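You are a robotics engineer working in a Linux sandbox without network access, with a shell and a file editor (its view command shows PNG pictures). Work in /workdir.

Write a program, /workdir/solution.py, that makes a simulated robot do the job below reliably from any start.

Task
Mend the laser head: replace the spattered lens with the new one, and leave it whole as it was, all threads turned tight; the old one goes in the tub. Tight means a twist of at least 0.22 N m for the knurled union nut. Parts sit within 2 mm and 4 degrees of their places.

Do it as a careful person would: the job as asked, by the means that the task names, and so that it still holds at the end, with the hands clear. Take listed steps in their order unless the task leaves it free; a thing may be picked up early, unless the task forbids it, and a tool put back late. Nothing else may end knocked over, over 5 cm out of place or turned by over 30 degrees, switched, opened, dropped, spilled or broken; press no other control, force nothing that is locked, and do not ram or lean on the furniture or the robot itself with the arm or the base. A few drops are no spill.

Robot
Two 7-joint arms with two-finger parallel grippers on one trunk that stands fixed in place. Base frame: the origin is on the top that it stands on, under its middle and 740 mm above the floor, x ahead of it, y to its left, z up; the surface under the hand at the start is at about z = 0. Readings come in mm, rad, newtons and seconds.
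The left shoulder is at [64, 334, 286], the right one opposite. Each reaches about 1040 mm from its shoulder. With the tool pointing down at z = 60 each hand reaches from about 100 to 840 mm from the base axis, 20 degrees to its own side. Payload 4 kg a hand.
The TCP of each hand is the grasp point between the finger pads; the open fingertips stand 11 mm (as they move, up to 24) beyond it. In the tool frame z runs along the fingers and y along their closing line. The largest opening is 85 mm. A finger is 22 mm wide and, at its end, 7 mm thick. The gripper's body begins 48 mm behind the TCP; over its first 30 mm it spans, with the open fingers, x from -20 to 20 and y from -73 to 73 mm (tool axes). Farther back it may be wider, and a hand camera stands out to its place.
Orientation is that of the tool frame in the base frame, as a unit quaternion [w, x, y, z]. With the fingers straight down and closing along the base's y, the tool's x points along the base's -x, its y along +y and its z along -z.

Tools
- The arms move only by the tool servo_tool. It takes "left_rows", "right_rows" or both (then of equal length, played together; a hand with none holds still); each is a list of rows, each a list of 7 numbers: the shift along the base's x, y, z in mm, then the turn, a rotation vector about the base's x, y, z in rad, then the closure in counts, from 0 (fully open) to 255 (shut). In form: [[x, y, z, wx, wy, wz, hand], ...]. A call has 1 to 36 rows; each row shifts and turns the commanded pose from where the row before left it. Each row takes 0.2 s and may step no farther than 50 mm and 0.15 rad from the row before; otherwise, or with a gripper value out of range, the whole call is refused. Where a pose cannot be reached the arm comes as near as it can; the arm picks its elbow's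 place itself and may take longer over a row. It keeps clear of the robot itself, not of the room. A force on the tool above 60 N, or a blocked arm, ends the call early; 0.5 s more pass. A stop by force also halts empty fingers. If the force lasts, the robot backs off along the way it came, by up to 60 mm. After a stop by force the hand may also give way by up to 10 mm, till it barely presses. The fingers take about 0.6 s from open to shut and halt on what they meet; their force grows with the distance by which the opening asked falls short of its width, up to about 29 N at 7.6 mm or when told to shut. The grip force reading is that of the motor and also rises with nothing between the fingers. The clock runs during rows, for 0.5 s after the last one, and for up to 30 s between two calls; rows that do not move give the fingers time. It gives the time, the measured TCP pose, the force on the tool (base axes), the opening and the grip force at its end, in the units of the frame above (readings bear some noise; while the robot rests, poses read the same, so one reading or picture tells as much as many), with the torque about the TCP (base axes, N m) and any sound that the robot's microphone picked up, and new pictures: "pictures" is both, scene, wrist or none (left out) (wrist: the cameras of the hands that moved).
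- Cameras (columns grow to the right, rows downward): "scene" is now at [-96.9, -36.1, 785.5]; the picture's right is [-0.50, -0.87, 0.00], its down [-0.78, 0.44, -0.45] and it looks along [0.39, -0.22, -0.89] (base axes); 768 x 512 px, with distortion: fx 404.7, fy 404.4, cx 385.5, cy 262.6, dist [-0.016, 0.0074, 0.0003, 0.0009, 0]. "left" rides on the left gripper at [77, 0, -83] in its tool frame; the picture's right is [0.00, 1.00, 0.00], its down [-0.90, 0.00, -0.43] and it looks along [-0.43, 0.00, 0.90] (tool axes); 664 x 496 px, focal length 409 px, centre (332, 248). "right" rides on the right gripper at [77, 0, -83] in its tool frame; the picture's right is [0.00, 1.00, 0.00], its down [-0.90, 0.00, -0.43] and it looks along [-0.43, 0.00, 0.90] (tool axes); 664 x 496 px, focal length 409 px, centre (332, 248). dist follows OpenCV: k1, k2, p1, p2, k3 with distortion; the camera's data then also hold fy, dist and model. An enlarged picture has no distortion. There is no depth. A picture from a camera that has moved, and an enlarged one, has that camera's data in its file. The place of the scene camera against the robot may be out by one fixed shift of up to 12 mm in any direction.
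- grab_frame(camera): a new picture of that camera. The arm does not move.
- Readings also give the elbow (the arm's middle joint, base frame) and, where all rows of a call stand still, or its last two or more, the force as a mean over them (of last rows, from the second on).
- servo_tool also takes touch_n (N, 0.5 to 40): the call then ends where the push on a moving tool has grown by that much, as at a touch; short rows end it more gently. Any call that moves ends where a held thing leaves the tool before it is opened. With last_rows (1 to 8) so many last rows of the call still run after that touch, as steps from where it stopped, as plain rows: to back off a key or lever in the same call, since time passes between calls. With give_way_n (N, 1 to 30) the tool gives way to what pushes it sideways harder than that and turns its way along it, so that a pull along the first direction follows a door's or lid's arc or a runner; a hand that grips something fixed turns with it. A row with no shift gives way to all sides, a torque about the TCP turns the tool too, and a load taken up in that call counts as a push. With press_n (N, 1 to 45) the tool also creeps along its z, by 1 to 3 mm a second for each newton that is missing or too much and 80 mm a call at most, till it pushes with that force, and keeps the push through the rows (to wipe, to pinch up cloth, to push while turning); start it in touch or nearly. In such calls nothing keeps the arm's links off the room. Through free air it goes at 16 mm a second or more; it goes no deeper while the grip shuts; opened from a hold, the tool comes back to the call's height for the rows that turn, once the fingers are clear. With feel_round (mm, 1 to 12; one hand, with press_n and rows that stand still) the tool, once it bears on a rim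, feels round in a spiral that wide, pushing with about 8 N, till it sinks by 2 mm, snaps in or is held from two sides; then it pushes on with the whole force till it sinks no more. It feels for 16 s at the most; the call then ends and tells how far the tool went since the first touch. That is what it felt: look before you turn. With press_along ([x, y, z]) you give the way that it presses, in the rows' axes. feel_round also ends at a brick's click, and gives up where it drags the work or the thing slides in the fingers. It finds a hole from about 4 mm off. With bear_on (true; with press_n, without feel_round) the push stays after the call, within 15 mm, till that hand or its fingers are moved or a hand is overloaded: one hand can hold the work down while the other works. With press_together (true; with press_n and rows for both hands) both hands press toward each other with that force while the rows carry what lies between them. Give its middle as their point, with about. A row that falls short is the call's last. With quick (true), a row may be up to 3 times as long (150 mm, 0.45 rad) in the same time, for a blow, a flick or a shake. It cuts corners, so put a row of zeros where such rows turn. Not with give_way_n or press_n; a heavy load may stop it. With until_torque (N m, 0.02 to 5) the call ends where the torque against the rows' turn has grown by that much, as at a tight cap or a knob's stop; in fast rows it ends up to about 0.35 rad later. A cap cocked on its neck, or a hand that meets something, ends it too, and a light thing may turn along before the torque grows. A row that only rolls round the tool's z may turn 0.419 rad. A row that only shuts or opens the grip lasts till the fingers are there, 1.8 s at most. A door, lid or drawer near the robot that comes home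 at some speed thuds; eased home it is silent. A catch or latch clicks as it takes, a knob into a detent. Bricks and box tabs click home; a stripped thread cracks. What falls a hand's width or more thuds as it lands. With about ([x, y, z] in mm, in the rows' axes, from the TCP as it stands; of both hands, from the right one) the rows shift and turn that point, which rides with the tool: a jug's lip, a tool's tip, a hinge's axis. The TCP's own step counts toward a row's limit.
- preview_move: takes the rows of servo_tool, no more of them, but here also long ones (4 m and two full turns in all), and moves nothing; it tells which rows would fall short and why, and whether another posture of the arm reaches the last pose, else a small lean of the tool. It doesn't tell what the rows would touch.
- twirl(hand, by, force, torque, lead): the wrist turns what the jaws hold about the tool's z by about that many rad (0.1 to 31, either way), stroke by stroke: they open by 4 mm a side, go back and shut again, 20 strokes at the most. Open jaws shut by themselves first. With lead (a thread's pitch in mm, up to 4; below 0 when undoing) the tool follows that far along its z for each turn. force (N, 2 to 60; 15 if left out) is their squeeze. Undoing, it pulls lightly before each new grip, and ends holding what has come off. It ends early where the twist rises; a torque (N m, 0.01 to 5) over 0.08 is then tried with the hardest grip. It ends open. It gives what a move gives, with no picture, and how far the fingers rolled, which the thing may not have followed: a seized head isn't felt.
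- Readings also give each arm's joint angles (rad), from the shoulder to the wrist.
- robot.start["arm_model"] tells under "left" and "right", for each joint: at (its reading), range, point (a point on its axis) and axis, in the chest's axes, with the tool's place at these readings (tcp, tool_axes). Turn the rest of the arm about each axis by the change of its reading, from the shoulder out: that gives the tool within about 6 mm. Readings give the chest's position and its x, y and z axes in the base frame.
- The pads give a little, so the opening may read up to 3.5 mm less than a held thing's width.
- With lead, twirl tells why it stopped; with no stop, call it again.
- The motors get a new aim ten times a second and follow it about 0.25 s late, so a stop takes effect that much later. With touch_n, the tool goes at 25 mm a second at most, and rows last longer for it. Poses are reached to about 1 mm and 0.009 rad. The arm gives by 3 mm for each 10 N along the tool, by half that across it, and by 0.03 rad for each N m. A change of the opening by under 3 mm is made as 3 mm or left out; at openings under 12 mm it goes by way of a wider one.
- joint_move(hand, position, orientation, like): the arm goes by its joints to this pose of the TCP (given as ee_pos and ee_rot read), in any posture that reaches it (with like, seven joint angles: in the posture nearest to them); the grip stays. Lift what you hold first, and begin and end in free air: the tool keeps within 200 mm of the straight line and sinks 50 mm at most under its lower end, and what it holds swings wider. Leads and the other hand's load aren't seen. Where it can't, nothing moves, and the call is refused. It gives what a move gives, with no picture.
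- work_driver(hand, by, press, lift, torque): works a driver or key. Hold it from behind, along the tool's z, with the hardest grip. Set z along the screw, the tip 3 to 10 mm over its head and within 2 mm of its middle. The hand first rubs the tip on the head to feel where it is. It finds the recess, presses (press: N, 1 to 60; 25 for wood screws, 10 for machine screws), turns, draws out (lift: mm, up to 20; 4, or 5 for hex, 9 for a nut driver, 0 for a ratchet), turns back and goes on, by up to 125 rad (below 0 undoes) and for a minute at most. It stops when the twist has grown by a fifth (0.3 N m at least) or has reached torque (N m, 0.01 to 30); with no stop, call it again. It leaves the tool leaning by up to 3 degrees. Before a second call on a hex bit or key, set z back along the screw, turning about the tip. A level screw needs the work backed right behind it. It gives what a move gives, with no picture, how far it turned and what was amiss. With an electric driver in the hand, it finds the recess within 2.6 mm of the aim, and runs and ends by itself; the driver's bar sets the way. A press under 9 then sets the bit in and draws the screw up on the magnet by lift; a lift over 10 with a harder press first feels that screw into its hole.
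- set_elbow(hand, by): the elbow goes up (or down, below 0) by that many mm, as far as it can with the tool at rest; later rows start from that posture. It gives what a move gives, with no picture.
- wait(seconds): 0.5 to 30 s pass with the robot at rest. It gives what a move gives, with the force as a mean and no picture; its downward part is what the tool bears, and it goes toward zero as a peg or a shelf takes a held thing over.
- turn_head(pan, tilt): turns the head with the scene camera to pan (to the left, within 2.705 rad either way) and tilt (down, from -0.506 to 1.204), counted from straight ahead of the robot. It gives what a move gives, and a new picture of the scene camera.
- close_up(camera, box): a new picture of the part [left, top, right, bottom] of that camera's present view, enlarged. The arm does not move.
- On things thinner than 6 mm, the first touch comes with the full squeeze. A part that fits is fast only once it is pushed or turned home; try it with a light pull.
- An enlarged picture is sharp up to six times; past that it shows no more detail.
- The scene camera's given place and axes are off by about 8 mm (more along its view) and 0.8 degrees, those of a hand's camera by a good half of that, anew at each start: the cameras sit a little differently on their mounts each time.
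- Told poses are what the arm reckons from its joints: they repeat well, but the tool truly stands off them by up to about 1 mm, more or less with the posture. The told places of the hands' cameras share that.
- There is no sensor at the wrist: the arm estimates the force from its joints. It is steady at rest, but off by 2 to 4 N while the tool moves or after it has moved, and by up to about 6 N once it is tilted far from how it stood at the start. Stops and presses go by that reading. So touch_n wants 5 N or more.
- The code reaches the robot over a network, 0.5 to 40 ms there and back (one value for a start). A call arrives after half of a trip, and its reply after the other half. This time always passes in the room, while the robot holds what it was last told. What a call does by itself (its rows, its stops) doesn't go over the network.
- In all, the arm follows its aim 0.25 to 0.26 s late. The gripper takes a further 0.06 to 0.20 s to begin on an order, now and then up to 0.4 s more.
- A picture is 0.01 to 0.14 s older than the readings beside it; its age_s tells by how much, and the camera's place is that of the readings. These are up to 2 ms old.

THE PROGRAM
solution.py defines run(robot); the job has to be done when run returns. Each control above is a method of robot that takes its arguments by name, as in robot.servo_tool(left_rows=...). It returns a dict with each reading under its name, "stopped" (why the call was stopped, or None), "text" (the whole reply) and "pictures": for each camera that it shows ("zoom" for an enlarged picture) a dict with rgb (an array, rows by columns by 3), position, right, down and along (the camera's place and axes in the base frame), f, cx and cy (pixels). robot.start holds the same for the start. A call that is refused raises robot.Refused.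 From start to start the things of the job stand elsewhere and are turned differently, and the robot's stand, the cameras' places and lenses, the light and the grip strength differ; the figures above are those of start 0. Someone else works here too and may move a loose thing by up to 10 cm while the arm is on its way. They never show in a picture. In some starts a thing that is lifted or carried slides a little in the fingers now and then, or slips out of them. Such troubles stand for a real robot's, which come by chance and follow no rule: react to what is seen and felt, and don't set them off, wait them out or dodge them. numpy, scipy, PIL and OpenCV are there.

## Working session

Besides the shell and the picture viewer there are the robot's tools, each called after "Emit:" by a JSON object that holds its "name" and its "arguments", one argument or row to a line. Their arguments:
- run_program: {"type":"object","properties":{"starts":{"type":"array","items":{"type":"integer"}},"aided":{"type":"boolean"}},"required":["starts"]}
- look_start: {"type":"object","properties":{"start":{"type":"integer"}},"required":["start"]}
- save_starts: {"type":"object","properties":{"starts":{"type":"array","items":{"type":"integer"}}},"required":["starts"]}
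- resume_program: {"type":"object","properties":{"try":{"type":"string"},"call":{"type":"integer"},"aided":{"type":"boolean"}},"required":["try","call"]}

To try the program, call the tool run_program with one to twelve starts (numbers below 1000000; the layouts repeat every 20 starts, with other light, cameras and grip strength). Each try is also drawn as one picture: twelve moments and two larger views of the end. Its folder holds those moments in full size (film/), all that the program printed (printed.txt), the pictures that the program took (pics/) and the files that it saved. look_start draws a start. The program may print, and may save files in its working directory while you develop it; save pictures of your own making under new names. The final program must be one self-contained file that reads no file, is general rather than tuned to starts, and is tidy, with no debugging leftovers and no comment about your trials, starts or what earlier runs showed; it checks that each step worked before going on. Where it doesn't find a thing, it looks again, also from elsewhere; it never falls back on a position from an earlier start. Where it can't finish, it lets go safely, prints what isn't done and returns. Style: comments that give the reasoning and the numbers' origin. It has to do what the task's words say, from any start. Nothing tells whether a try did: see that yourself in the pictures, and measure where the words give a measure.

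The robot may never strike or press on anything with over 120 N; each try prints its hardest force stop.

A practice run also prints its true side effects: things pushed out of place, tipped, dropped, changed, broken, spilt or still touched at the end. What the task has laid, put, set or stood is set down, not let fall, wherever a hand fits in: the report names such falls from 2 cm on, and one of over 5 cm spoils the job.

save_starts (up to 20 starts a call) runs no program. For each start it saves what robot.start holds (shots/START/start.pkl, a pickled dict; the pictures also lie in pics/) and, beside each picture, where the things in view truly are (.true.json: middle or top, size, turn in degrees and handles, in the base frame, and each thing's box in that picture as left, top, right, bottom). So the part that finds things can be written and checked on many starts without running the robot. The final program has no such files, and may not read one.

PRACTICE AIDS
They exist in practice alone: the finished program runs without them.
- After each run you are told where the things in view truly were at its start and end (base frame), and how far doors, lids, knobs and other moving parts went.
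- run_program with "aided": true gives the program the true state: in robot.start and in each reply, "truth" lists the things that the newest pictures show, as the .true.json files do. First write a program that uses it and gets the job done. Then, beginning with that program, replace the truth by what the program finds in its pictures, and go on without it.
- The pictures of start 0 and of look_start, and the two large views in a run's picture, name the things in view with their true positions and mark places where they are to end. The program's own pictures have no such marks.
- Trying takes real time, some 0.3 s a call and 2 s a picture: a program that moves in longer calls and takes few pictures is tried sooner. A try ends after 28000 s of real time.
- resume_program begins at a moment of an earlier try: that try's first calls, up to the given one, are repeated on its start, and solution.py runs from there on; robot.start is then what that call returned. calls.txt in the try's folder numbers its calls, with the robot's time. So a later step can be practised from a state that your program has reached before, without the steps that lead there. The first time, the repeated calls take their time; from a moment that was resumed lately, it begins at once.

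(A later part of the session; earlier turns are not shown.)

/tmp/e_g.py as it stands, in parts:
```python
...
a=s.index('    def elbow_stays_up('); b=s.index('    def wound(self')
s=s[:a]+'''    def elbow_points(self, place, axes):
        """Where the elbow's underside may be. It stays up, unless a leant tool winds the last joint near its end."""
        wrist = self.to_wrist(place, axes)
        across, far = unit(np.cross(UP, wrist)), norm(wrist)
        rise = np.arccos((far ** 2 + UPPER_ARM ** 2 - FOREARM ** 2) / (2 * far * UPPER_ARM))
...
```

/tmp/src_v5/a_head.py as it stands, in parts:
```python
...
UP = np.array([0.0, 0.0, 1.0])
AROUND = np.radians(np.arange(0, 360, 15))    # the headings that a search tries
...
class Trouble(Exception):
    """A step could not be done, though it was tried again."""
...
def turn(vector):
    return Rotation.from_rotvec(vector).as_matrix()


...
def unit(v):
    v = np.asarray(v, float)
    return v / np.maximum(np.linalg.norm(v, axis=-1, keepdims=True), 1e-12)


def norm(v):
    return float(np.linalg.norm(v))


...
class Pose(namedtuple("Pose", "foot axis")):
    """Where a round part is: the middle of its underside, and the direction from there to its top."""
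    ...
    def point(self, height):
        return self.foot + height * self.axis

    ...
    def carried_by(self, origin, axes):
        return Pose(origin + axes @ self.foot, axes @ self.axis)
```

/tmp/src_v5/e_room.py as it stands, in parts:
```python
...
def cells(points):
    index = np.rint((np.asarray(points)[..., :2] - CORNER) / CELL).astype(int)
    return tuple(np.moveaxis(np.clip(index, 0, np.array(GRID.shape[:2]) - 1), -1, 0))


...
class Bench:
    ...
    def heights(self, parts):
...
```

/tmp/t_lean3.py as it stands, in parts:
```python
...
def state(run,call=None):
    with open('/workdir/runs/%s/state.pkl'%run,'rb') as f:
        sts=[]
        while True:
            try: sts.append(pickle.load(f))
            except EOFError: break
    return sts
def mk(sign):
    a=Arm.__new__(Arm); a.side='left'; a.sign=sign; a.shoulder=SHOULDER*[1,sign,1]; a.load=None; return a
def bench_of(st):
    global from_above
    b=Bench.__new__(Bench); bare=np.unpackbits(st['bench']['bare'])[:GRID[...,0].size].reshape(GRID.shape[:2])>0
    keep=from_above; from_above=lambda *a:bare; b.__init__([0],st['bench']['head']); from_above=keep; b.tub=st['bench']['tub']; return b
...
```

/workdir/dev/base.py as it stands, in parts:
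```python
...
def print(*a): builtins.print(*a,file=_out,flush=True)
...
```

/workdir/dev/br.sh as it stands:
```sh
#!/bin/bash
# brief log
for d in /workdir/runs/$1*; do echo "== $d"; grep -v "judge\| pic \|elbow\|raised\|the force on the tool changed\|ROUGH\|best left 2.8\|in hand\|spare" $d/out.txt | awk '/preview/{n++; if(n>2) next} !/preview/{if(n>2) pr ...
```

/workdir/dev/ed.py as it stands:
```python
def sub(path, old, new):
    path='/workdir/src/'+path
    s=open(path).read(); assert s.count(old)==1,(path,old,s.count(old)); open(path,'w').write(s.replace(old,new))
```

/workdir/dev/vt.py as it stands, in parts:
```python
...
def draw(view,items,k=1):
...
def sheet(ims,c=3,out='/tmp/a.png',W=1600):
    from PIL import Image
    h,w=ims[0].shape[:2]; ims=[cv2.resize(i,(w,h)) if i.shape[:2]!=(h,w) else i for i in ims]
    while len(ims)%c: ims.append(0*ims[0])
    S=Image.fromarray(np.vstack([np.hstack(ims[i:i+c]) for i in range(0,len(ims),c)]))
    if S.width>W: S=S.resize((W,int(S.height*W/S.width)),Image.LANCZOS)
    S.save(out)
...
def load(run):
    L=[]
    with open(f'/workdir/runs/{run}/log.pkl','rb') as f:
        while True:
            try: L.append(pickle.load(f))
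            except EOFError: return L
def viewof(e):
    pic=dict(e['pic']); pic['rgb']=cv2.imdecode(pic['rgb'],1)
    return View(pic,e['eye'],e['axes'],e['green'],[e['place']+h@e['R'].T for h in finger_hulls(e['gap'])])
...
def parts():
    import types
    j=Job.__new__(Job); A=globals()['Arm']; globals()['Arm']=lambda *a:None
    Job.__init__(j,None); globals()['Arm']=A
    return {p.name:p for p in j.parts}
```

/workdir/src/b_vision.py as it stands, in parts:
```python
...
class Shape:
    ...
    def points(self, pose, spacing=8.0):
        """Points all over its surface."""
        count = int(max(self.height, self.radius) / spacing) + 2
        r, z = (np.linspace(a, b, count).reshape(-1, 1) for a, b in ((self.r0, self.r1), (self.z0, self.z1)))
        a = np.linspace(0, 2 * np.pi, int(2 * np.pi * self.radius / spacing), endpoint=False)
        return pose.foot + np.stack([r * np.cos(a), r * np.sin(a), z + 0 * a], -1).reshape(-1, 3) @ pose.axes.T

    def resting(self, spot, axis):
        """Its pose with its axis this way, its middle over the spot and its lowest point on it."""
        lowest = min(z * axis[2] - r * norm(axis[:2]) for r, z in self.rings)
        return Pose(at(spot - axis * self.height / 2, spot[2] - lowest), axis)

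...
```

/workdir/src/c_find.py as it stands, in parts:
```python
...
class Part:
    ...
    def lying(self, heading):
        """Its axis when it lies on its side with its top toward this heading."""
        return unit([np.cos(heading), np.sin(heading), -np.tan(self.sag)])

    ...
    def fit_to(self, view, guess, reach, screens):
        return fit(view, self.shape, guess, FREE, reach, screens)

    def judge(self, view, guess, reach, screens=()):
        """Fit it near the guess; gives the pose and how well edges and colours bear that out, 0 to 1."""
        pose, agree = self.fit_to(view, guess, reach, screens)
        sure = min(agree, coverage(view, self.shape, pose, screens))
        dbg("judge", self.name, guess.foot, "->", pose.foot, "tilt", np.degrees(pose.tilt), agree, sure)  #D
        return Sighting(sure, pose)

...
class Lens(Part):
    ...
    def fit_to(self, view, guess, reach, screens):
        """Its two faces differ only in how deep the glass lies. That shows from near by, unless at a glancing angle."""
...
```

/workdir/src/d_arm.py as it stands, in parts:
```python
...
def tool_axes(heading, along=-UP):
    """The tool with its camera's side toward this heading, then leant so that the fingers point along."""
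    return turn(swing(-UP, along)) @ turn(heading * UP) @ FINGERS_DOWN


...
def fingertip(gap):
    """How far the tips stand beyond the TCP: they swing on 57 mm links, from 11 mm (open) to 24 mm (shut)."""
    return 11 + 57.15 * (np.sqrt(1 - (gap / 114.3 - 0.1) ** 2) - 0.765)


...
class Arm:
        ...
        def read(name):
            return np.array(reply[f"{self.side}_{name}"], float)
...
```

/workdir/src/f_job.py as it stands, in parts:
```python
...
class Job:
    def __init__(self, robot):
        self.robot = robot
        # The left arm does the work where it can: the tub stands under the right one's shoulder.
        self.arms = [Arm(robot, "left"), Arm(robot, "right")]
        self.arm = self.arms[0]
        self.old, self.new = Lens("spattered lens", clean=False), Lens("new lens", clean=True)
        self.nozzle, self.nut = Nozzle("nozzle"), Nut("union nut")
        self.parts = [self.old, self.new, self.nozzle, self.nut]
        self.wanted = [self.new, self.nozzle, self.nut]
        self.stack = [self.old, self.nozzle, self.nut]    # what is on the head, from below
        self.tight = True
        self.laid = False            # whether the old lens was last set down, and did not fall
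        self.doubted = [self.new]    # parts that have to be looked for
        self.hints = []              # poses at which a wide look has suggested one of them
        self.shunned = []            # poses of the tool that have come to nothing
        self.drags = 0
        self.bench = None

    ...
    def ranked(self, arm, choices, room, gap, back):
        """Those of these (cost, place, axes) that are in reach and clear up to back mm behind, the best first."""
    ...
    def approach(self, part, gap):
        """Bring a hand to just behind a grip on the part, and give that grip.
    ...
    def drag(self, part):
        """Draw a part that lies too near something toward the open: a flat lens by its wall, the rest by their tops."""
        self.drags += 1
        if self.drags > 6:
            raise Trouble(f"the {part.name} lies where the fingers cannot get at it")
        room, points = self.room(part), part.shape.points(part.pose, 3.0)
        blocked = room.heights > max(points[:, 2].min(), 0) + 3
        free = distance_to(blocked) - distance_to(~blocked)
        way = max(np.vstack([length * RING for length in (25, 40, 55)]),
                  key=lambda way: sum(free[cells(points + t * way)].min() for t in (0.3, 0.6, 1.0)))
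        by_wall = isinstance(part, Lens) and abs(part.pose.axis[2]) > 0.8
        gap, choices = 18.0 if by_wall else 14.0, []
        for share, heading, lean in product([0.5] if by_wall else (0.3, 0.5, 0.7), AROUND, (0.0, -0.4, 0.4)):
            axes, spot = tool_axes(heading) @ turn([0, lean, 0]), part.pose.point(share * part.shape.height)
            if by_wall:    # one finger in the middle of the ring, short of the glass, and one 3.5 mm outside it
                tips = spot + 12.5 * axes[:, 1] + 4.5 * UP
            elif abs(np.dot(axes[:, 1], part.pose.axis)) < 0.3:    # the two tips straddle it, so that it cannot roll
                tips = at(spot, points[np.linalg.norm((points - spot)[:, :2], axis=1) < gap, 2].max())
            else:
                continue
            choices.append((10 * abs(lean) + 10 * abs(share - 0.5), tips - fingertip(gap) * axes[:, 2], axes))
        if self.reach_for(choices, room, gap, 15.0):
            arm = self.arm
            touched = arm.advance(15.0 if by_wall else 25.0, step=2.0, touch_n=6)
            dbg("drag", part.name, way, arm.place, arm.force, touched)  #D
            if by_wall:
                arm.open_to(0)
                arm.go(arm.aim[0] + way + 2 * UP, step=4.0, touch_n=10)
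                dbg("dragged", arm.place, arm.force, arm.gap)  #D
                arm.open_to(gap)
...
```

```bash
cd /workdir; dev/br.sh 039_start8 210 | sed -n '28,62p;118,146p'; sed -n 165,200p runs/039_start8/calls.txt | cut -c1-220
```

```text
 300.0 #159 ROUND dropped nozzle at [294. -82.] -> [ 356. -115.   14.] 100
 300.0 #159 SLIP the nozzle slipped out of the fingers [294.41 -81.8   24.69]
 302.5 #161 STEP load None ['spattered lens'] ['nozzle']
 303.6 #163    preview: left hand would fall short: row 1 (row 1: joint 6 at its end (1 is at the shoulder); short by 37.0 mm and 0.017 rad; another posture of the 
 303.6 #164    preview: left hand would fall short: row 1 (row 1: joint 6 at its end (1 is at the shoulder); short by 62.0 mm and 0.017 rad; another posture of the 
   ( 8 previews)
 304.8 #171    q left [ 0.8   1.18 -0.39  0.53  0.07  2.05 -0.5 ] [335.   56.9 448.9] [341.0, -110.3, 173.3] 21 ['left hand out of reach, approached as far as the arm can: row 1 (row 1: joint 6 at its end (1 is
 304.8 #171 SETBACK the left arm did not get where it should
 306.2 #173    q left [ 0.81  1.17 -0.32  0.53  0.01  2.06 -0.48] [331.   54.2 451.9] [342.3, -110.6, 175.3] 4 ['left hand out of reach, approached as far as the arm can: row 1 (row 1: joint 6 at its end (1 is 
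 306.2 #173 STEP load None ['spattered lens'] ['nozzle']
 306.9 #175    preview: left hand would fall short: row 1 (row 1: joint 6 at its end (1 is at the shoulder); short by 30.0 mm and 0.0 rad; another posture of the ar
 306.9 #176    preview: left hand would fall short: row 1 (row 1: joint 6 at its end (1 is at the shoulder); short by 54.0 mm and 0.017 rad; another posture of the 
   ( 8 previews)
 308.2 #183    q left [ 0.79  1.16 -0.41  0.54  0.08  2.05 -0.51] [336.1  61.9 456. ] [342.4, -110.7, 182.4] 21 ['left hand out of reach, approached as far as the arm can: row 1 (row 1: joint 6 at its end (1 is
 308.2 #183 SETBACK the left arm did not get where it should
 309.6 #185    q left [ 0.79  1.17 -0.41  0.52  0.08  2.07 -0.51] [336.   59.9 452.9] [344.3, -111.6, 184.2] 5 ['left hand out of reach, approached as far as the arm can: row 1 (row 1: joint 6 at its end (1 is 
 309.6 #185 STEP load None ['spattered lens'] ['nozzle']
 310.3 #187    preview: left hand would fall short: row 1 (row 1: joint 6 at its end (1 is at the shoulder); short by 22.0 mm and 0.0 rad; another posture of the ar
 310.3 #188    preview: left hand would fall short: row 1 (row 1: joint 6 at its end (1 is at the shoulder); short by 45.0 mm and 0.017 rad; another posture of the 
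   ( 8 previews)
 311.7 #195    q left [ 0.78  1.15 -0.42  0.54  0.07  2.05 -0.52] [336.1  64.9 461. ] [344.2, -110.8, 191.0] 21 ['left hand out of reach, approached as far as the arm can: row 1 (row 1: joint 6 at its end (1 is
 311.7 #195 SETBACK the left arm did not get where it should
 313.1 #197    q left [ 0.78  1.14 -0.41  0.53  0.07  2.06 -0.51] [335.1  64.9 463. ] [345.6, -111.7, 194.1] 5 ['left hand out of reach, approached as far as the arm can: row 1 (row 1: joint 6 at its end (1 is 
 313.1 #197 STEP load None ['spattered lens'] ['nozzle']
 313.8 #199    preview: left hand would fall short: row 1 (row 1: joint 6 at its end (1 is at the shoulder); short by 12.0 mm and 0.0 rad; another posture of the ar
 313.8 #200    preview: left hand would fall short: row 1 (row 1: joint 6 at its end (1 is at the shoulder); short by 37.0 mm and 0.0 rad; another posture of the ar
   ( 8 previews)
 315.1 #207    q left [ 0.78  1.13 -0.42  0.54  0.07  2.05 -0.51] [334.   68.1 469. ] [345.6, -111.5, 200.3] 21 ['left hand out of reach, approached as far as the arm can: row 1 (row 1: joint 6 at its end (1 is
 320.1 #210 best right 2.8 [316.25 -95.03 300.  ] 0.8 [ 0.  0. -1.] 1
 325.0 #211 MOVED laser head leaflet [421. 114. 133.] [436. 123. 133.] 0 hand [ 279.6 -659.6  429.5]
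 331.7 #216 best left 4.8 [ 356.71 -117.02  130.  ] 0.8 [ 0.  0. -1.] 1
 338.6 #220 best left 3.66 [ 356.71 -117.02  130.  ] -0.8 [ 0.  0. -1.] 1
 342.1 #222 INSPECT nozzle c [ 356.79 -114.53   13.42] tilt 98.48 sure 0.84 ERR [ 0.8  0.5 -0.6] true tilt 100
 342.1 #222 STEP load None ['spattered lens'] []
 345.6 #224 best left 20.06 [175.14   0.19 127.66] -0.06 [ 0.  0. -1.] 90
 553.9 #378 SEE nozzle c [293.08 -86.34  13.01] tilt 99.96 sure 0.68 ERR [ 0.1  0.7 -1. ] true tilt 100
 553.9 #378 STEP load None ['new lens'] []
 555.3 #380 best left 16.33 [293.05 -78.26  27.99] 2.3 [ 0.   -0.68 -0.74] 2
 563.4 #384 SEE nozzle c [293.49 -88.53  13.95] tilt 98.45 sure 0.79 ERR [ 0.5 -1.5 -0.1] true tilt 100
 570.9 #388 STEP load nozzle ['new lens'] []
 570.9 #389 GRIP nozzle c [293.5  -93.85  32.98] tilt 100.19 sure 0.73 ERR [ 0.5 -6.8 -0. ] true tilt 100
 570.9 #390 GRIP nozzle c [293.57 -95.84  32.66] tilt 100.62 sure 0.73 ERR [ 0.6 -8.8 -0.3] true tilt 100
 570.9 #391 best left -7.66 [ 366.41 -240.08   53.51] 0.08 [ 0.44 -0.74 -0.51] 14
 584.5 #396 GRIP nozzle c [ 376.27 -256.34   53.67] tilt 0.16 sure 0.58 ERR [ 1.3 -2.3 -8.3] true tilt 1
 588.7 #398 set down nozzle [ 376. -256.    0.] [-0.  0.  1.] -5.99
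 591.1 #401 SEE nozzle c [ 376.06 -254.06   40.2 ] tilt 1.35 sure 0.47 ERR [ 0.1 -0.1 -1.8] true tilt 0
 591.1 #401 SETBACK the nozzle is not where it should be
 595.4 #404 STEP load None ['new lens'] ['nozzle', 'nozzle']
 596.6 #406    preview: left hand would fall short: row 2, 3, 4, 5, 6, 7 (row 2: joint 4, 5 at its end (1 is at the shoulder); short by 75.0 mm and 0.192 rad; anoth
 596.6 #407    preview: left hand would fall short: row 2, 3, 4 (row 2: joint 4, 5 at its end (1 is at the shoulder); short by 62.0 mm and 0.157 rad; another postur
 606.2 #411 best right 2.8 [ 376.37 -256.07  300.  ] 0.8 [ 0.  0. -1.] 1
 628.0 #422    preview: left hand would fall short: row 4, 5, 6 (row 4: joint 7 at its end (1 is at the shoulder); short by 0.0 mm and 0.419 rad; another posture of
 628.0 #423    preview: left hand would fall short: row 4, 5, 6 (row 4: joint 7 at its end (1 is at the shoulder); short by 0.0 mm and 0.419 rad; another posture of
   ( 4 previews)
 634.5 #429 best right 2.8 [ 374.47 -255.03  130.  ] -0.8 [ 0.  0. -1.] 1
 638.1 #431 INSPECT nozzle c [ 375.05 -254.07   40.72] tilt 0.72 sure 0.75 ERR [-0.9 -0.1 -1.3] true tilt 0
 638.1 #431 STEP load None ['new lens'] []
 646.7 #436 best left 2.3 [ 374.96 -254.03   48.91] -0.11 [ 0.01 -0.01 -1.  ] 18
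 656.0 #440 SEE nozzle c [ 375.52 -253.41   40.58] tilt 0.57 sure 0.81 ERR [-0.5  0.6 -1.4] true tilt 0
 666.1 #446    preview: left hand would fall short: row 3, 4, 5, 6 (row 3: joint 6, 7 at its end (1 is at the shoulder); short by 15.0 mm and 0.105 rad; another pos
 666.1 #447    preview: left hand would fall short: row 3, 4, 5, 6 (row 3: joint 6, 7 at its end (1 is at the shoulder); short by 27.0 mm and 0.157 rad; another pos
   ( 4 previews)
 666.1 #450 best left 20.14 [318.78 -87.56  64.31] 0.14 [-0.42  0.47 -0.78] 1
 675.7 #457 ROUND dropped nozzle at [298. -64.] -> [ 336. -121.   14.] 100
165 303.7 s preview_move
166 303.8 s preview_move
167 303.9 s preview_move
168 303.9 s preview_move
169 304.0 s preview_move
170 304.0 s preview_move
171 304.8 s servo_tool
172 305.5 s servo_tool
173 306.2 s servo_tool
174 306.9 s servo_tool
175 307.0 s preview_move
176 307.0 s preview_move
177 307.1 s preview_move
178 307.1 s preview_move
179 307.2 s preview_move
180 307.2 s preview_move
181 307.3 s preview_move
182 307.3 s preview_move
183 308.2 s servo_tool
184 308.9 s servo_tool
185 309.6 s servo_tool
186 310.3 s servo_tool
187 310.5 s preview_move
188 310.5 s preview_move
189 310.6 s preview_move
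190 310.6 s preview_move
191 310.8 s preview_move
192 310.8 s preview_move
193 310.9 s preview_move
194 311.0 s preview_move
195 311.7 s servo_tool
196 312.4 s servo_tool
197 313.1 s servo_tool
198 313.8 s servo_tool
199 314.0 s preview_move
200 314.0 s preview_move
```

```bash
cd /workdir; dev/br.sh 039_start12 190 | grep -i -E "setback|slip|step|drag|DROP|TROUB" | head -60;  for s in 9 10 13 14 18 19 6; do echo "-- $s"; dev/br.sh 039_start$s 150 | grep -i -E "setback|TROUB" ; done
```

```text
  90.5 #57 STEP load None ['spattered lens', 'nozzle', 'union nut'] []
 264.8 #130 ROUND dropped union nut at [288. 300.] -> [296. 406.  18.] 180
 264.8 #130 SLIP the union nut slipped out of the fingers [287.51 299.72  54.03]
 267.2 #132 STEP load None ['spattered lens', 'nozzle'] ['union nut']
 283.2 #144 STEP load None ['spattered lens', 'nozzle'] []
 310.4 #160 ROUND dropped nozzle at [286. 300.] -> [314. 360.  14.] 100
 310.4 #160 SLIP the nozzle slipped out of the fingers [285.44 299.42  24.42]
 312.9 #162 STEP load None ['spattered lens'] ['nozzle']
 325.7 #174 STEP load None ['spattered lens'] []
 338.0 #182 STEP load spattered lens [] []
 353.3 #198 STEP load None [] []
 358.7 #204 SETBACK the new lens lies otherwise than it seemed
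 361.3 #206 STEP load None [] []
 368.4 #212 drag new lens [-38.89 -38.89   0.  ] [179.8 -16.   47.2] [ 1.1 -0.5  1.8] True
 372.9 #214 dragged [140.8 -54.5  48.6] [ 1.2  0.5 -0.5] 0.0
 374.7 #216 SETBACK no grip had room at the new lens
 377.2 #218 STEP load None [] ['new lens']
 392.1 #230 STEP load None [] []
 411.1 #240 TROUBLE high <= 0 Traceback (most recent call last):
    if self.step():
  File "solution.py", line 1833, in step
-- 9
-- 10
-- 13
-- 14
-- 18
-- 19
-- 6
 295.5 #152 TROUBLE high <= 0 Traceback (most recent call last):
```

```bash
cd /workdir; cat dev/vt.py; cat dev/dbg.py; cat dev/pp.py; grep -n "#38[4-9]\|#39[0-9]" runs/039_start8/out.txt | cut -c1-220
```

```text
import pickle,sys,numpy as np,cv2
exec(open('/workdir/src/a_head.py').read()); exec(open('/workdir/src/b_vision.py').read())
np.set_printoptions(suppress=True,precision=2,linewidth=200)
def benchcol(rgb):
    a=rgb[::4,::4].reshape(-1,3).astype(np.float32); m=(a[:,1]>a[:,0]*1.15)&(a[:,1]>a[:,2]*1.04)
    return np.median(a[m],0)
def draw(view,items,k=1):
    im=cv2.resize(np.clip(view.rgb,0,255).astype(np.uint8),None,fx=k,fy=k,interpolation=cv2.INTER_CUBIC)
    for shape,pose in items:
        pts,t=shape.lines(pose.axes.T@(view.eye-pose.foot),1.0); w=pose.foot+pts@pose.axes.T; px=view.project(w)
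        far,_=meet(view,shape,pose,px); ok=far>np.linalg.norm(w-view.eye,axis=1)-1.5
        for u in px[ok]: cv2.circle(im,tuple(np.round((u+.5)*k-.5).astype(int)),0,(255,255,0),-1)
        e=find_edges(view,shape,pose,1.0)
        for u in e.targets: cv2.circle(im,tuple(np.round((u+.5)*k-.5).astype(int)),1,(255,0,255),-1)
    return im
def sheet(ims,c=3,out='/tmp/a.png',W=1600):
    from PIL import Image
    h,w=ims[0].shape[:2]; ims=[cv2.resize(i,(w,h)) if i.shape[:2]!=(h,w) else i for i in ims]
    while len(ims)%c: ims.append(0*ims[0])
    S=Image.fromarray(np.vstack([np.hstack(ims[i:i+c]) for i in range(0,len(ims),c)]))
    if S.width>W: S=S.resize((W,int(S.height*W/S.width)),Image.LANCZOS)
    S.save(out)
def dbg(*a): 
    if VERB: print(*[np.round(x,2) if isinstance(x,(float,np.floating,np.ndarray)) else x for x in a])
VERB=False
def dbg_view(a,v,p): return v
exec(open('/workdir/src/c_find.py').read()); exec(open('/workdir/src/d_arm.py').read())
def dbg_truth(*a): pass
exec(open('/workdir/src/e_room.py').read()); exec(open('/workdir/src/f_job.py').read())
def load(run):
    L=[]
    with open(f'/workdir/runs/{run}/log.pkl','rb') as f:
        while True:
            try: L.append(pickle.load(f))
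            except EOFError: return L
def viewof(e):
    pic=dict(e['pic']); pic['rgb']=cv2.imdecode(pic['rgb'],1)
    return View(pic,e['eye'],e['axes'],e['green'],[e['place']+h@e['R'].T for h in finger_hulls(e['gap'])])
class _R: pass
def parts():
    import types
    j=Job.__new__(Job); A=globals()['Arm']; globals()['Arm']=lambda *a:None
    Job.__init__(j,None); globals()['Arm']=A
    return {p.name:p for p in j.parts}
import pickle, time, traceback, builtins, sys
np.set_printoptions(suppress=True, precision=2, linewidth=250)
_out = open('out.txt', 'w'); _S = dict(t=0, truth=[], n=0, calls=0, job=None, T={})
def dbg(*a):
    builtins.print('%6.1f #%d' % (_S['t'], _S['calls']), *[round(float(x), 2) if isinstance(x, (float, np.floating)) else x for x in a], file=_out, flush=True)
_N = {'nozzle': 'welding nozzle', 'union nut': 'knurled union nut'}
def dbg_truth(tag, part, best):
    sure, pose = best
    if pose is None: return dbg(tag.upper(), part.name, 'none')
    t = [t for t in _S['truth'] if t['name'] == _N.get(part.name, part.name)]
    c = pose.point(part.shape.height / 2)
    dbg(tag.upper(), part.name, 'c', c, 'tilt', np.degrees(pose.tilt), 'sure', sure, *(['ERR', (c - t[0]['centre']).round(1), 'true tilt', t[0]['tilt']] if t else []))
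def dbg_view(arm, view, picture):
    j = _S['job']; f = sys._getframe(2).f_code.co_name
    pic = dict(picture); pic['rgb'] = cv2.imencode('.jpg', picture['rgb'], [cv2.IMWRITE_JPEG_QUALITY, 97, cv2.IMWRITE_JPEG_SAMPLING_FACTOR, cv2.IMWRITE_JPEG_SAMPLING_FACTOR_444])[1]
    e = dict(pic=pic, tag=f, eye=view.eye, axes=view.axes, green=arm.green, place=arm.place, R=arm.axes, gap=arm.gap, truth=_S['truth'], side=arm.side, load=arm.load and arm.load.name, grip=arm.grip and tuple(arm.grip), poses={p.name: p.pose and tuple(p.pose) for p in j.parts}, head=arm.head, t=_S['t'])
    with open('log.pkl', 'ab') as o: pickle.dump(e, o)
    dbg('pic', _S['n'], f); _S['n'] += 1
    return view
def dbg_job(job): _S['job'] = job
class _Proxy:
    def __init__(s, robot): s._r = robot; s.start = robot.start; s.Refused = robot.Refused
    def __getattr__(s, name):
        f = getattr(s._r, name)
        def call(**kw):
            r = f(**kw); _S['calls'] += 1
            _S['t'] = r.get('time_s', _S['t'])
            if r.get('truth') is not None:
                _S['truth'] = r['truth']
                for t in r['truth']:
                    c = np.array(t.get('centre', t.get('top'))); o = _S['T'].get(t['name']); j = _S['job']
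                    held = j and j.arm.load and _N.get(j.arm.load.name, j.arm.load.name) == t['name']
                    if o is not None and not held and o[1] is False and norm(c - o[0]) > 7: dbg('MOVED', t['name'], o[0], c, t.get('tilt'), 'hand', j.arm.place)
                    _S['T'][t['name']] = (c, bool(held))
            if name == 'servo_tool':
                sd = 'left' if 'left_rows' in kw else 'right'; _S['q'] = (sd, np.array(r[sd + '_joint angles']), np.array(r[sd + '_elbow']))
                if _S.get('verbose') or ('short' in r['text'] and not r['stopped']): dbg('   q', *_S['q'], r[sd + '_ee_pos'], len(kw[sd + '_rows']), [l[:200] for l in r['text'].split('\n') if 'short' in l])
            if r['stopped']: dbg('   stopped:', r['stopped'][:140])
            if name == 'preview_move' and 'every row' not in r['text']: dbg('   preview:', r['text'][:140])
            if name == 'servo_tool':
                for l in r['text'].split('\n'):
                    if any(w in l for w in ('sound', 'thud', 'click', 'crack', 'heard')): dbg('   ', l[:150])
            return r
        return call
def dbg_robot(robot): return _Proxy(robot)
_run = run
def run(robot):
    try: _run(robot)
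    except Exception:
        dbg('CRASH', traceback.format_exc()); raise
_step = Job.step
def step(self):
    st = dict(call=_S['calls'], arms=[dict(camera=a.camera, head=a.head, green=a.green, aim=a.aim, closure=a.closure, load=a.load and a.load.name, grip=a.grip and tuple(a.grip)) for a in self.arms],
              arm=self.arms.index(self.arm), parts={p.name: (p.pose and tuple(p.pose), p.seated) for p in self.parts}, stack=[p.name for p in self.stack], tight=self.tight, laid=self.laid,
              doubted=[p.name for p in self.doubted], bench=dict(head=self.bench.head, bare=np.packbits(self.bench.bare), tub=self.bench.tub))
    with open('state.pkl', 'ab') as o: pickle.dump(st, o)
    return _step(self)
Job.step = step
def restore(robot, run, call):
    with open('/workdir/runs/%s/state.pkl' % run, 'rb') as f:
        while True:
            st = pickle.load(f)
            if st['call'] == call: break
    robot = dbg_robot(robot); s = dict(robot.start); s['pictures'] = {c: robot.grab_frame(camera=c)['pictures'][c] for c in ('left', 'right')}; robot.start = s
    job = Job(robot); dbg_job(job); P = {p.name: p for p in job.parts}
    for a, d in zip(job.arms, st['arms']):
        a.camera, a.head, a.green, a.aim, a.closure, a.load, a.grip = d['camera'], d['head'], d['green'], d['aim'], d['closure'], P.get(d['load']), d['grip'] and Pose(*d['grip'])
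    job.arm = job.arms[st['arm']]
    for n, (pose, seated) in st['parts'].items(): P[n].pose, P[n].seated = pose and Pose(*pose), seated
    job.stack, job.doubted, job.tight, job.laid = [P[n] for n in st['stack']], [P[n] for n in st['doubted']], st['tight'], st['laid']
    b = job.bench = Bench.__new__(Bench); b.head, b.tub = st['bench']['head'], st['bench']['tub']
    bare = np.unpackbits(st['bench']['bare'])[:GRID[..., 0].size].reshape(GRID.shape[:2]) > 0
    global from_above
    keep = from_above; from_above = lambda *a: bare; tub = b.tub; b.__init__([0], b.head); b.tub = tub; from_above = keep
    job.prepare = lambda: None
    return job
# sheet of a try's own pictures: pp.py RUN first last [cols]
import sys,glob,os,cv2,numpy as np,json
run,a,b=sys.argv[1],int(sys.argv[2]),int(sys.argv[3]); c=int(sys.argv[4]) if len(sys.argv)>4 else 5
fs=[f for f in sorted(glob.glob(f'/workdir/runs/{run}/pics/*.png')) if a<=int(os.path.basename(f).split('_')[0])<=b]
ims=[]
for f in fs:
    im=cv2.resize(cv2.imread(f),(1600//c,1200//c),interpolation=cv2.INTER_AREA); j=json.load(open(f[:-4]+'.json')) if os.path.exists(f[:-4]+'.json') else {}
    cv2.putText(im,os.path.basename(f)[:-4]+' '+str(np.round(j.get('position',j.get('pos',0))).astype(int)),(3,14),0,0.45,(0,255,255),1); ims.append(im)
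while len(ims)%c: ims.append(0*ims[0])
cv2.imwrite('/tmp/a.png',np.vstack([np.hstack(ims[i:i+c]) for i in range(0,len(ims),c)]))
472: 563.4 #384 pic 65 close_view
473: 563.4 #384 judge nozzle [ 293.26 -127.71   20.28] -> [ 293.73 -130.08   20.12] tilt 98.45 0.82 0.79
474: 563.4 #384 SEE nozzle c [293.49 -88.53  13.95] tilt 98.45 sure 0.79 ERR [ 0.5 -1.5 -0.1] true tilt 100
475: 563.4 #384 spare 3.34
476: 570.9 #388 STEP load nozzle ['new lens'] []
477: 570.9 #389 pic 66 check_grip
478: 570.9 #389 judge nozzle [ 293.78 -129.6    40.14] -> [ 294.36 -135.18   40.41] tilt 100.19 0.73 0.73
479: 570.9 #389 GRIP nozzle c [293.5  -93.85  32.98] tilt 100.19 sure 0.73 ERR [ 0.5 -6.8 -0. ] true tilt 100
480: 570.9 #389    in hand [-35.28   0.45  41.85] [49.18 -0.74]
481: 570.9 #390 pic 67 check_grip
482: 570.9 #390 judge nozzle [ 294.36 -135.18   40.41] -> [ 294.44 -137.11   40.4 ] tilt 100.62 0.73 0.73
483: 570.9 #390 GRIP nozzle c [293.57 -95.84  32.66] tilt 100.62 sure 0.73 ERR [ 0.6 -8.8 -0.3] true tilt 100
484: 570.9 #390    in hand [-36.73   0.52  43.11] [49.4  -0.77]
485: 570.9 #391 best left -7.66 [ 366.41 -240.08   53.51] 0.08 [ 0.44 -0.74 -0.51] 14
486: 580.6 #393 pic 68 look_about
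487: 584.5 #396 pic 69 check_grip
488: 584.5 #396 judge nozzle [ 376.1  -256.5    11.59] -> [ 376.04 -256.32   12.33] tilt 0.35 0.53 0.53
489: 584.5 #396 judge nozzle [ 365.47 -238.66   15.56] -> [ 362.9  -237.11    9.42] tilt 26.24 0.22 0.22
490: 584.5 #396 judge nozzle [ 371.67 -248.99   10.42] -> [ 374.46 -255.78    3.63] tilt 15.6 0.2 0.2
491: 584.5 #396 judge nozzle [ 378.33 -260.19    9.06] -> [ 376.17 -256.4    11.67] tilt 0.16 0.58 0.58
492: 584.5 #396 judge nozzle [ 384.86 -271.26   11.62] -> [ 380.89 -269.23   17.37] tilt 14.85 0.24 0.24
493: 584.5 #396 judge nozzle [ 390.66 -281.21   17.85] -> [ 389.44 -287.76   19.87] tilt 34.13 0.21 0.21
494: 584.5 #396 GRIP nozzle c [ 376.27 -256.34   53.67] tilt 0.16 sure 0.58 ERR [ 1.3 -2.3 -8.3] true tilt 1
495: 584.5 #396    in hand [-36.69   0.41  43.03] [49.39 -0.88]
496: 588.7 #398 set down nozzle [ 376. -256.    0.] [-0.  0.  1.] -5.99
```

```bash
cd /workdir; cat > /tmp/t_ax.py <<'E'
exec(open('/workdir/dev/vt.py').read())
L=load('039_start8'); P=parts(); n=P['nozzle']; ims=[]
for i in (66,69):
    e=L[i]; v=viewof(e); g=Pose(*e['grip']).carried_by(e['place'],e['R'])
    t=[t for t in e['truth'] if t['name']=='welding nozzle'][0]; c=np.array(t['centre'])
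    tp=Pose(c-42*g.axis,g.axis)
    print(i,t, 'ray',unit(c-v.eye),norm(c-v.eye), np.dot(unit(c-v.eye),g.axis))
    for name,guess in (('guess',g),('true',tp)):
        for reach in (6,4,2.5,1.5):
            b=n.judge(v,guess,reach); print(name,reach,round(b.sure,2),b.pose.point(42)-c, n.fit_to(v,guess,reach,())[1])
    ims+=[draw(v,[(n.shape,tp)]),draw(v,[(n.shape,n.judge(v,g,6).pose)])]
sheet(ims,2)
E
python3 /tmp/t_ax.py
```

```text
66 {'name': 'welding nozzle', 'centre': [293.0, -87.0, 33.0], 'size': [36.0, 36.0, 84.0], 'yaw': -62.0, 'tilt': 100, 'foot_top_z': [7.0, 60.0]} ray [ 0.01 -0.97 -0.26] 122.48541288779437 -0.9159911657560025
guess 6 0.73 [ 0.5  -6.6  -0.01] 0.7307692307692307
guess 4 0.74 [ 0.5  -6.56 -0.  ] 0.7403846153846154
guess 2.5 0.73 [ 0.5  -6.58 -0.01] 0.7307692307692307
guess 1.5 0.73 [ 0.51 -6.49  0.01] 0.7307692307692307
true 6 0.74 [ 0.5  -6.62 -0.01] 0.7403846153846154
true 4 0.73 [ 0.5  -6.55 -0.  ] 0.7307692307692307
true 2.5 0.73 [ 0.5  -6.62 -0.01] 0.7307692307692307
true 1.5 0.72 [ 0.53 -6.13  0.07] 0.7211538461538461
69 {'name': 'welding nozzle', 'centre': [375.0, -254.0, 62.0], 'size': [36.0, 36.0, 84.0], 'yaw': -64.0, 'tilt': 1, 'foot_top_z': [19.0, 104.0]} ray [ 0.22 -0.37 -0.9 ] 122.36166261138922 -0.9039680349687234
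guess 6 0.52 [  1.77  -3.   -10.07] 0.5185185185185185
guess 4 0.55 [ 1.36 -2.45 -8.53] 0.5523809523809524
guess 2.5 0.55 [ 1.4  -2.48 -8.63] 0.5471698113207547
guess 1.5 0.54 [ 1.3  -2.33 -8.21] 0.5428571428571428
true 6 0.54 [ 0.84 -1.62 -6.24] 0.5436893203883495
true 4 0.53 [ 0.63 -1.28 -5.44] 0.5294117647058824
true 2.5 0.5 [ 0.72 -1.44 -5.72] 0.5048543689320388
true 1.5 0.46 [ 0.71 -1.68 -5.79] 0.46153846153846156
```

View /tmp/a.png

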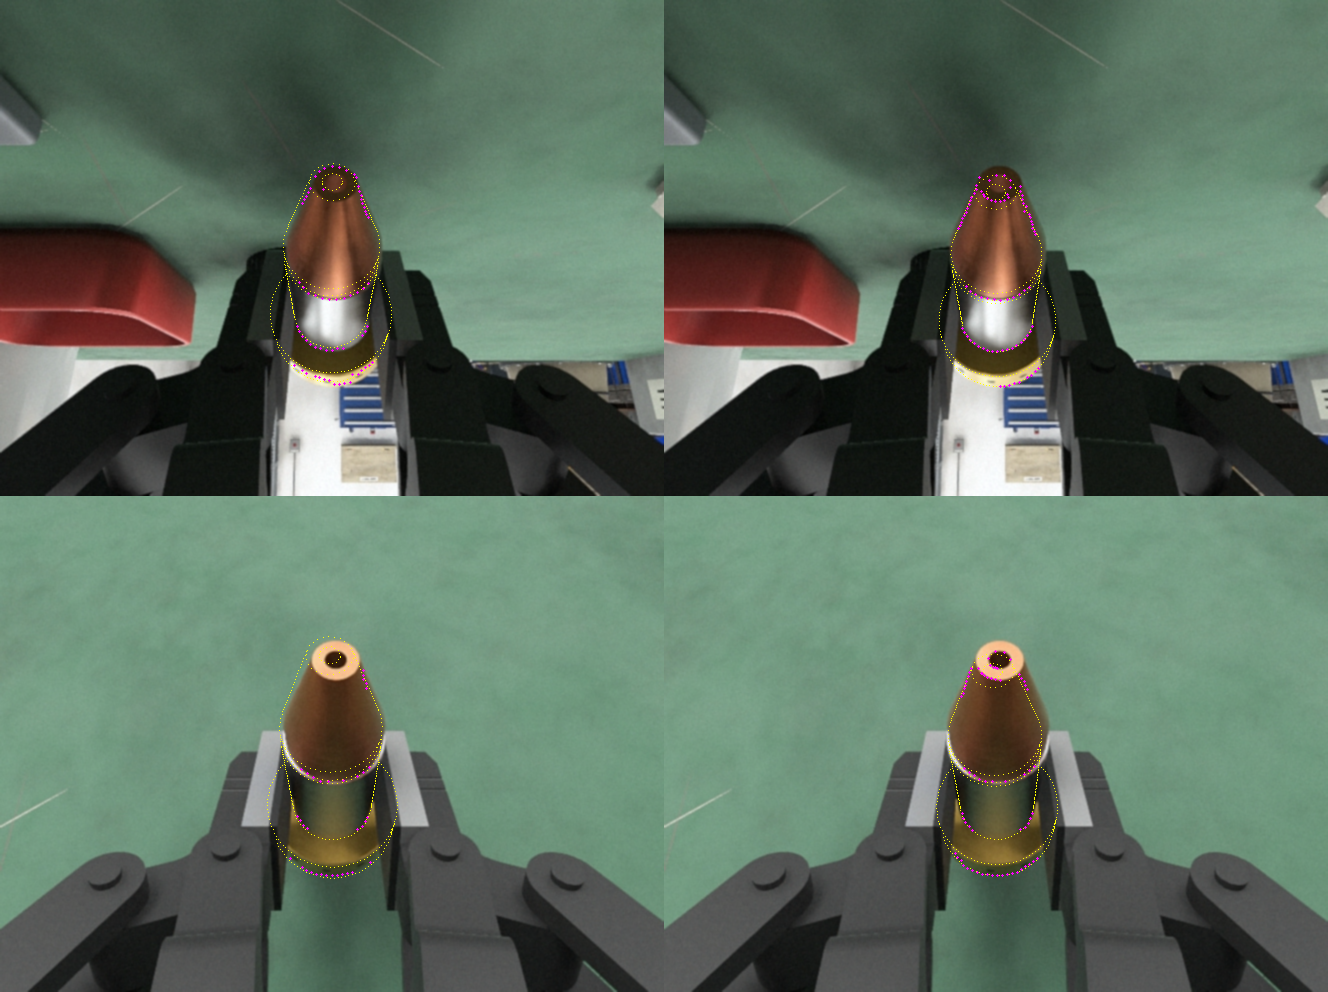

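```bash
cd /workdir; dev/br.sh 039_start7 170 | grep -i -E "setback|slip|step|drag|DROP|TROUB|INSPECT" | tail -42; sed -n 1,40p /tmp/t_lean3.py
```

```text
 584.3 #344 INSPECT nozzle c [ 280.66 -207.46   42.3 ] tilt 0.51 sure 0.72 ERR [-0.3  0.5  0.3] true tilt 0
 584.3 #344 STEP load None ['new lens'] []
 599.7 #356 SLIP the nozzle slipped out of the fingers [ 280.68 -206.3   113.52]
 602.3 #358 STEP load None ['new lens'] ['nozzle']
 613.9 #370 INSPECT nozzle c [ 281.5  -208.12   41.82] tilt 0.56 sure 0.73 ERR [-0.5  0.9 -0.2] true tilt 0
 613.9 #370 STEP load None ['new lens'] []
 618.6 #374 SETBACK the tub seemed to have been moved
 621.2 #376 STEP load None ['new lens'] []
 632.6 #386 STEP load nozzle ['new lens'] []
 645.0 #399 STEP load None ['new lens', 'nozzle'] []
 645.0 #399 SETBACK no grip had room at the union nut
 645.0 #399 STEP load None ['new lens', 'nozzle'] ['union nut']
 674.9 #421 INSPECT union nut c [441.02 -41.35  27.43] tilt 91.34 sure 0.77 ERR [0.  0.6 0.4] true tilt 90
 674.9 #421 STEP load None ['new lens', 'nozzle'] []
 674.9 #421 SETBACK no grip had room at the union nut
 674.9 #421 STEP load None ['new lens', 'nozzle'] ['union nut']
 706.4 #443 INSPECT union nut c [440.98 -42.07  27.29] tilt 90.47 sure 0.84 ERR [-0.  -0.1  0.3] true tilt 90
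 706.4 #443 STEP load None ['new lens', 'nozzle'] []
 706.4 #443 SETBACK no grip had room at the union nut
 706.4 #443 STEP load None ['new lens', 'nozzle'] ['union nut']
 738.0 #465 INSPECT union nut c [440.84 -41.61  26.63] tilt 91.44 sure 0.79 ERR [-0.2  0.4 -0.4] true tilt 90
 738.0 #465 STEP load None ['new lens', 'nozzle'] []
 749.0 #471 drag union nut [-20.   -34.64   0.  ] [436.7 -47.5  76.7] [1.1 0.3 0.2] True
 751.5 #472 dragged [416.5 -82.4  77.9] [-0.9 -0.5  2.2]
 752.3 #473 SETBACK no grip had room at the union nut
 754.7 #475 STEP load None ['new lens', 'nozzle'] ['union nut']
 779.0 #490 INSPECT union nut c [419.74 -72.08  17.85] tilt 1.06 sure 0.85 ERR [-0.3 -0.1 -0.2] true tilt 0
 779.0 #490 STEP load None ['new lens', 'nozzle'] []
 805.0 #502 STEP load union nut ['new lens', 'nozzle'] []
 806.7 #505 SLIP the union nut slipped out of the fingers [421.02 -71.2  128.46]
 809.1 #507 STEP load None ['new lens', 'nozzle'] ['union nut']
 854.2 #535 INSPECT union nut c [416.15 -41.63  20.44] tilt 9.11 sure 0.74 ERR [-0.9 -0.6  2.4] true tilt 0
 854.2 #535 STEP load None ['new lens', 'nozzle'] []
 868.9 #541 drag union nut [ 10.35 -38.64   0.  ] [419.1 -45.9  53.3] [ 0.6  0.6 -1.1] False
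 869.6 #542 SETBACK no grip had room at the union nut
 872.0 #544 STEP load None ['new lens', 'nozzle'] ['union nut']
 919.7 #577 INSPECT union nut c [428.41 -85.07  25.42] tilt 88.24 sure 0.26 ERR [3.4 5.9 7.4] true tilt 0
 957.0 #600 INSPECT union nut c [425.24 -91.09  17.63] tilt 0.34 sure 0.75 ERR [ 0.2 -0.1 -0.4] true tilt 0
 957.0 #600 STEP load None ['new lens', 'nozzle'] []
 973.8 #610 STEP load union nut ['new lens', 'nozzle'] []
 993.2 #623 STEP load None ['new lens', 'nozzle', 'union nut'] []
1138.8 #690 STEP load None ['new lens', 'nozzle', 'union nut'] []
exec(open('/workdir/dev/vt.py').read())
import time
def state(run,call=None):
    with open('/workdir/runs/%s/state.pkl'%run,'rb') as f:
        sts=[]
        while True:
            try: sts.append(pickle.load(f))
            except EOFError: break
    return sts
def mk(sign):
    a=Arm.__new__(Arm); a.side='left'; a.sign=sign; a.shoulder=SHOULDER*[1,sign,1]; a.load=None; return a
def bench_of(st):
    global from_above
    b=Bench.__new__(Bench); bare=np.unpackbits(st['bench']['bare'])[:GRID[...,0].size].reshape(GRID.shape[:2])>0
    keep=from_above; from_above=lambda *a:bare; b.__init__([0],st['bench']['head']); from_above=keep; b.tub=st['bench']['tub']; return b
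if __name__=='__main__':
  for run in sys.argv[1:]:
    st=state(run)[-1]; P=parts(); job=Job.__new__(Job); job.arms=[mk(1),mk(-1)]; job.shunned=[]; job.old=P['spattered lens']; job.parts=list(P.values()); job.bench=bench_of(st); job.arm=job.arms[0]
    room=job.room(); print(run,job.bench.head)
    if run=='024_start3':
        a=job.arms[0]; z=unit([-.75,-.43,-.51]); p=np.array([156.,-75,52]); ax=tool_axes(a.bearing(p,tool_axes(0,z))-1.91,z)
        print(' 038 case',room.clearance(a.elbow_points(p-45*z,ax)),(a.elbow_points(p-45*z,ax)[::24]).round())
    got=[]; job.set_down=lambda f:got.extend(f); job.park()
    print('  spots',[(round(c),*s[:2].astype(int).tolist()) for c,s in got])
    for name in ('new lens','nozzle','union nut'):
        part=P[name]; out=[]
        for arm in job.arms:
            job.arm=arm; row=[]
            for l in (-part.lean,0.6,MOST_LEAN):
                pose=part.shape.resting(np.zeros(3),UP); _,place,axes=next(job.grasps(part,pose,[l]))
                arm.load=part; arm.grip=pose.seen_from(place,axes)
                ch=[(0,*job.holding_at(part.shape.resting(s,UP),tool_axes(h))) for c,s in got for h in AROUND[::2]]
                row.append(len(job.ranked(arm,ch,room,part.width+12,45.0)))
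            out.append(row); arm.load=None
        print('   ',name,out)
```

```bash
cd /workdir; cat > /tmp/e1.py <<'E'
exec(open('/workdir/dev/ed.py').read())
sub('f_job.py','''        self.drags = 0
''','')
sub('f_job.py','''        self.drags += 1
        if self.drags > 6:
            raise Trouble(f"the {part.name} lies where the fingers cannot get at it")
''','')
sub('f_job.py','''        for share, heading, lean in product([0.5] if by_wall else (0.3, 0.5, 0.7), AROUND, (0.0, -0.4, 0.4)):
            axes, spot = tool_axes(heading) @ turn([0, lean, 0]), part.pose.point(share * part.shape.height)
''','''        shares = [0.5] if by_wall else (0.3, 0.5, 0.7)
        for share, heading, lean, aslant in product(shares, AROUND, (0.0, -0.4, 0.4), (0.0, 0.4)):
            axes = tool_axes(heading, unit(-UP - aslant * unit(way))) @ turn([0, lean, 0])    # its wrist in the open
            spot = part.pose.point(share * part.shape.height)
''')
sub('f_job.py','''            choices.append((10 * abs(lean) + 10 * abs(share - 0.5), tips - fingertip(gap) * axes[:, 2], axes))
''','''            cost = 10 * abs(lean) + 10 * abs(share - 0.5) + 30 * aslant
            choices.append((cost, tips - fingertip(gap) * axes[:, 2], axes))
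''')
E
python3 /tmp/e1.py
cat > /tmp/t_cov.py <<'E'
__name__='x'
exec(open('/tmp/t_lean3.py').read())
from multiprocessing import Pool
run=sys.argv[1]
st=state(run)[-1]; P=parts(); job=Job.__new__(Job); job.arms=[mk(1),mk(-1)]; job.shunned=[]; job.old=P['spattered lens']; job.new=P['new lens']; job.parts=list(P.values()); job.bench=bench_of(st); job.arm=job.arms[0]; job.stack=[]; job.doubted=[]
base=job.bench.heights([])
def one(a):
    name,x,y,kind,h=a; part=P[name]
    for p in P.values(): p.pose=None
    axis=UP if kind==0 else part.lying(h)
    part.pose=part.shape.resting(np.array([x,y,0.]),axis)
    pts=part.shape.points(part.pose,4)
    if (pts[:,2]+0.5<base[cells(pts)]).any(): return None
    got=[]
    def reach_for(choices,room,gap,back):
        r=[c for arm in job.arms for c in job.ranked(arm,choices,room,gap,back)]
        if back==15.0:
            up=[c for arm in job.arms for c in job.ranked(arm,[c for c in choices if c[0]<11.9],room,gap,back)]
            got.append('d' if up else 's' if r else 'X'); return None
        if r: got.append('g'); return r[0]
    job.reach_for=reach_for
    try: job.approach(part,max(part.width+12,2*part.shape.radius+8))
    except Setback: pass
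    return a,got[-1]
rng=np.random.default_rng(0); H=job.bench.head
A=[(n,H[0]+rng.uniform(-150,300),H[1]+rng.uniform(-300,300),k,rng.uniform(0,6.28)) for n in ('new lens','nozzle','union nut') for k in (0,1) for _ in range(70)]
with Pool(8) as p: R=[r for r in p.map(one,A) if r]
import collections
for n in ('new lens','nozzle','union nut'):
    for k in (0,1): print(n,k,dict(collections.Counter(g for a,g in R if a[0]==n and a[3]==k)),[(g,int(a[1]),int(a[2])) for a,g in R if a[0]==n and a[3]==k and g in 'Xs'])
print(H,job.bench.tub)
print(one(('union nut',441,-42,1,float(np.arctan2(*np.array(state(run)[-9]['parts']['union nut'][0][1])[1::-1])))))
E
nproc; time OMP_NUM_THREADS=1 python3 /tmp/t_cov.py 039_start7
```

```text
2Traceback (most recent call last):
  File "/tmp/t_cov.py", line 27, in <module>
    with Pool(8) as p: R=[r for r in p.map(one,A) if r]
                                     ~~~~~^^^^^^^
    return self._map_async(func, iterable, mapstar, chunksize).get()
           ~~~~~~~~~~~~~~~~~~~~~~~~~~~~~~~~~~~~~~~~~~~~~~~~~~~~~~~^^
    raise self._value
    put(task)
    ~~~^^^^^^
    self._send_bytes(_ForkingPickler.dumps(obj))
                     ~~~~~~~~~~~~~~~~~~~~~^^^^^
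    cls(buf, protocol).dump(obj)
    ~~~~~~~~~~~~~~~~~~~~~~~^^^^^
_pickle.PicklingError: Can't pickle <function one at 0x7ff2bd6272e0>: import of module 'x' failed

real	0m0.950s
user	0m0.725s
sys	0m0.187s
```

```bash
cd /workdir; sed -i 's/^with Pool(8) as p: R=.*/R=[r for r in map(one,A) if r]/' /tmp/t_cov.py; time OMP_NUM_THREADS=1 python3 /tmp/t_cov.py 039_start7
```

```text
new lens 0 {'g': 34} []
new lens 1 {'g': 21, 'd': 7, 's': 2, 'X': 1} [('s', 157, 378), ('s', 390, -23), ('X', 388, -2)]
nozzle 0 {'g': 35} []
nozzle 1 {'g': 28, 'd': 4, 's': 1} [('s', 164, 358)]
union nut 0 {'g': 28, 'd': 1, 's': 1} [('s', 457, -24)]
union nut 1 {'g': 16, 'd': 5, 's': 1} [('s', 453, -27)]
[224.76 100.45   0.  ] (array([ 243.19, -107.75]), np.float64(1.8844169678234073))
(('union nut', 441, -42, 1, 0.23374982659727137), 'd')
real	0m39.909s
user	0m39.558s
sys	0m0.344s
```

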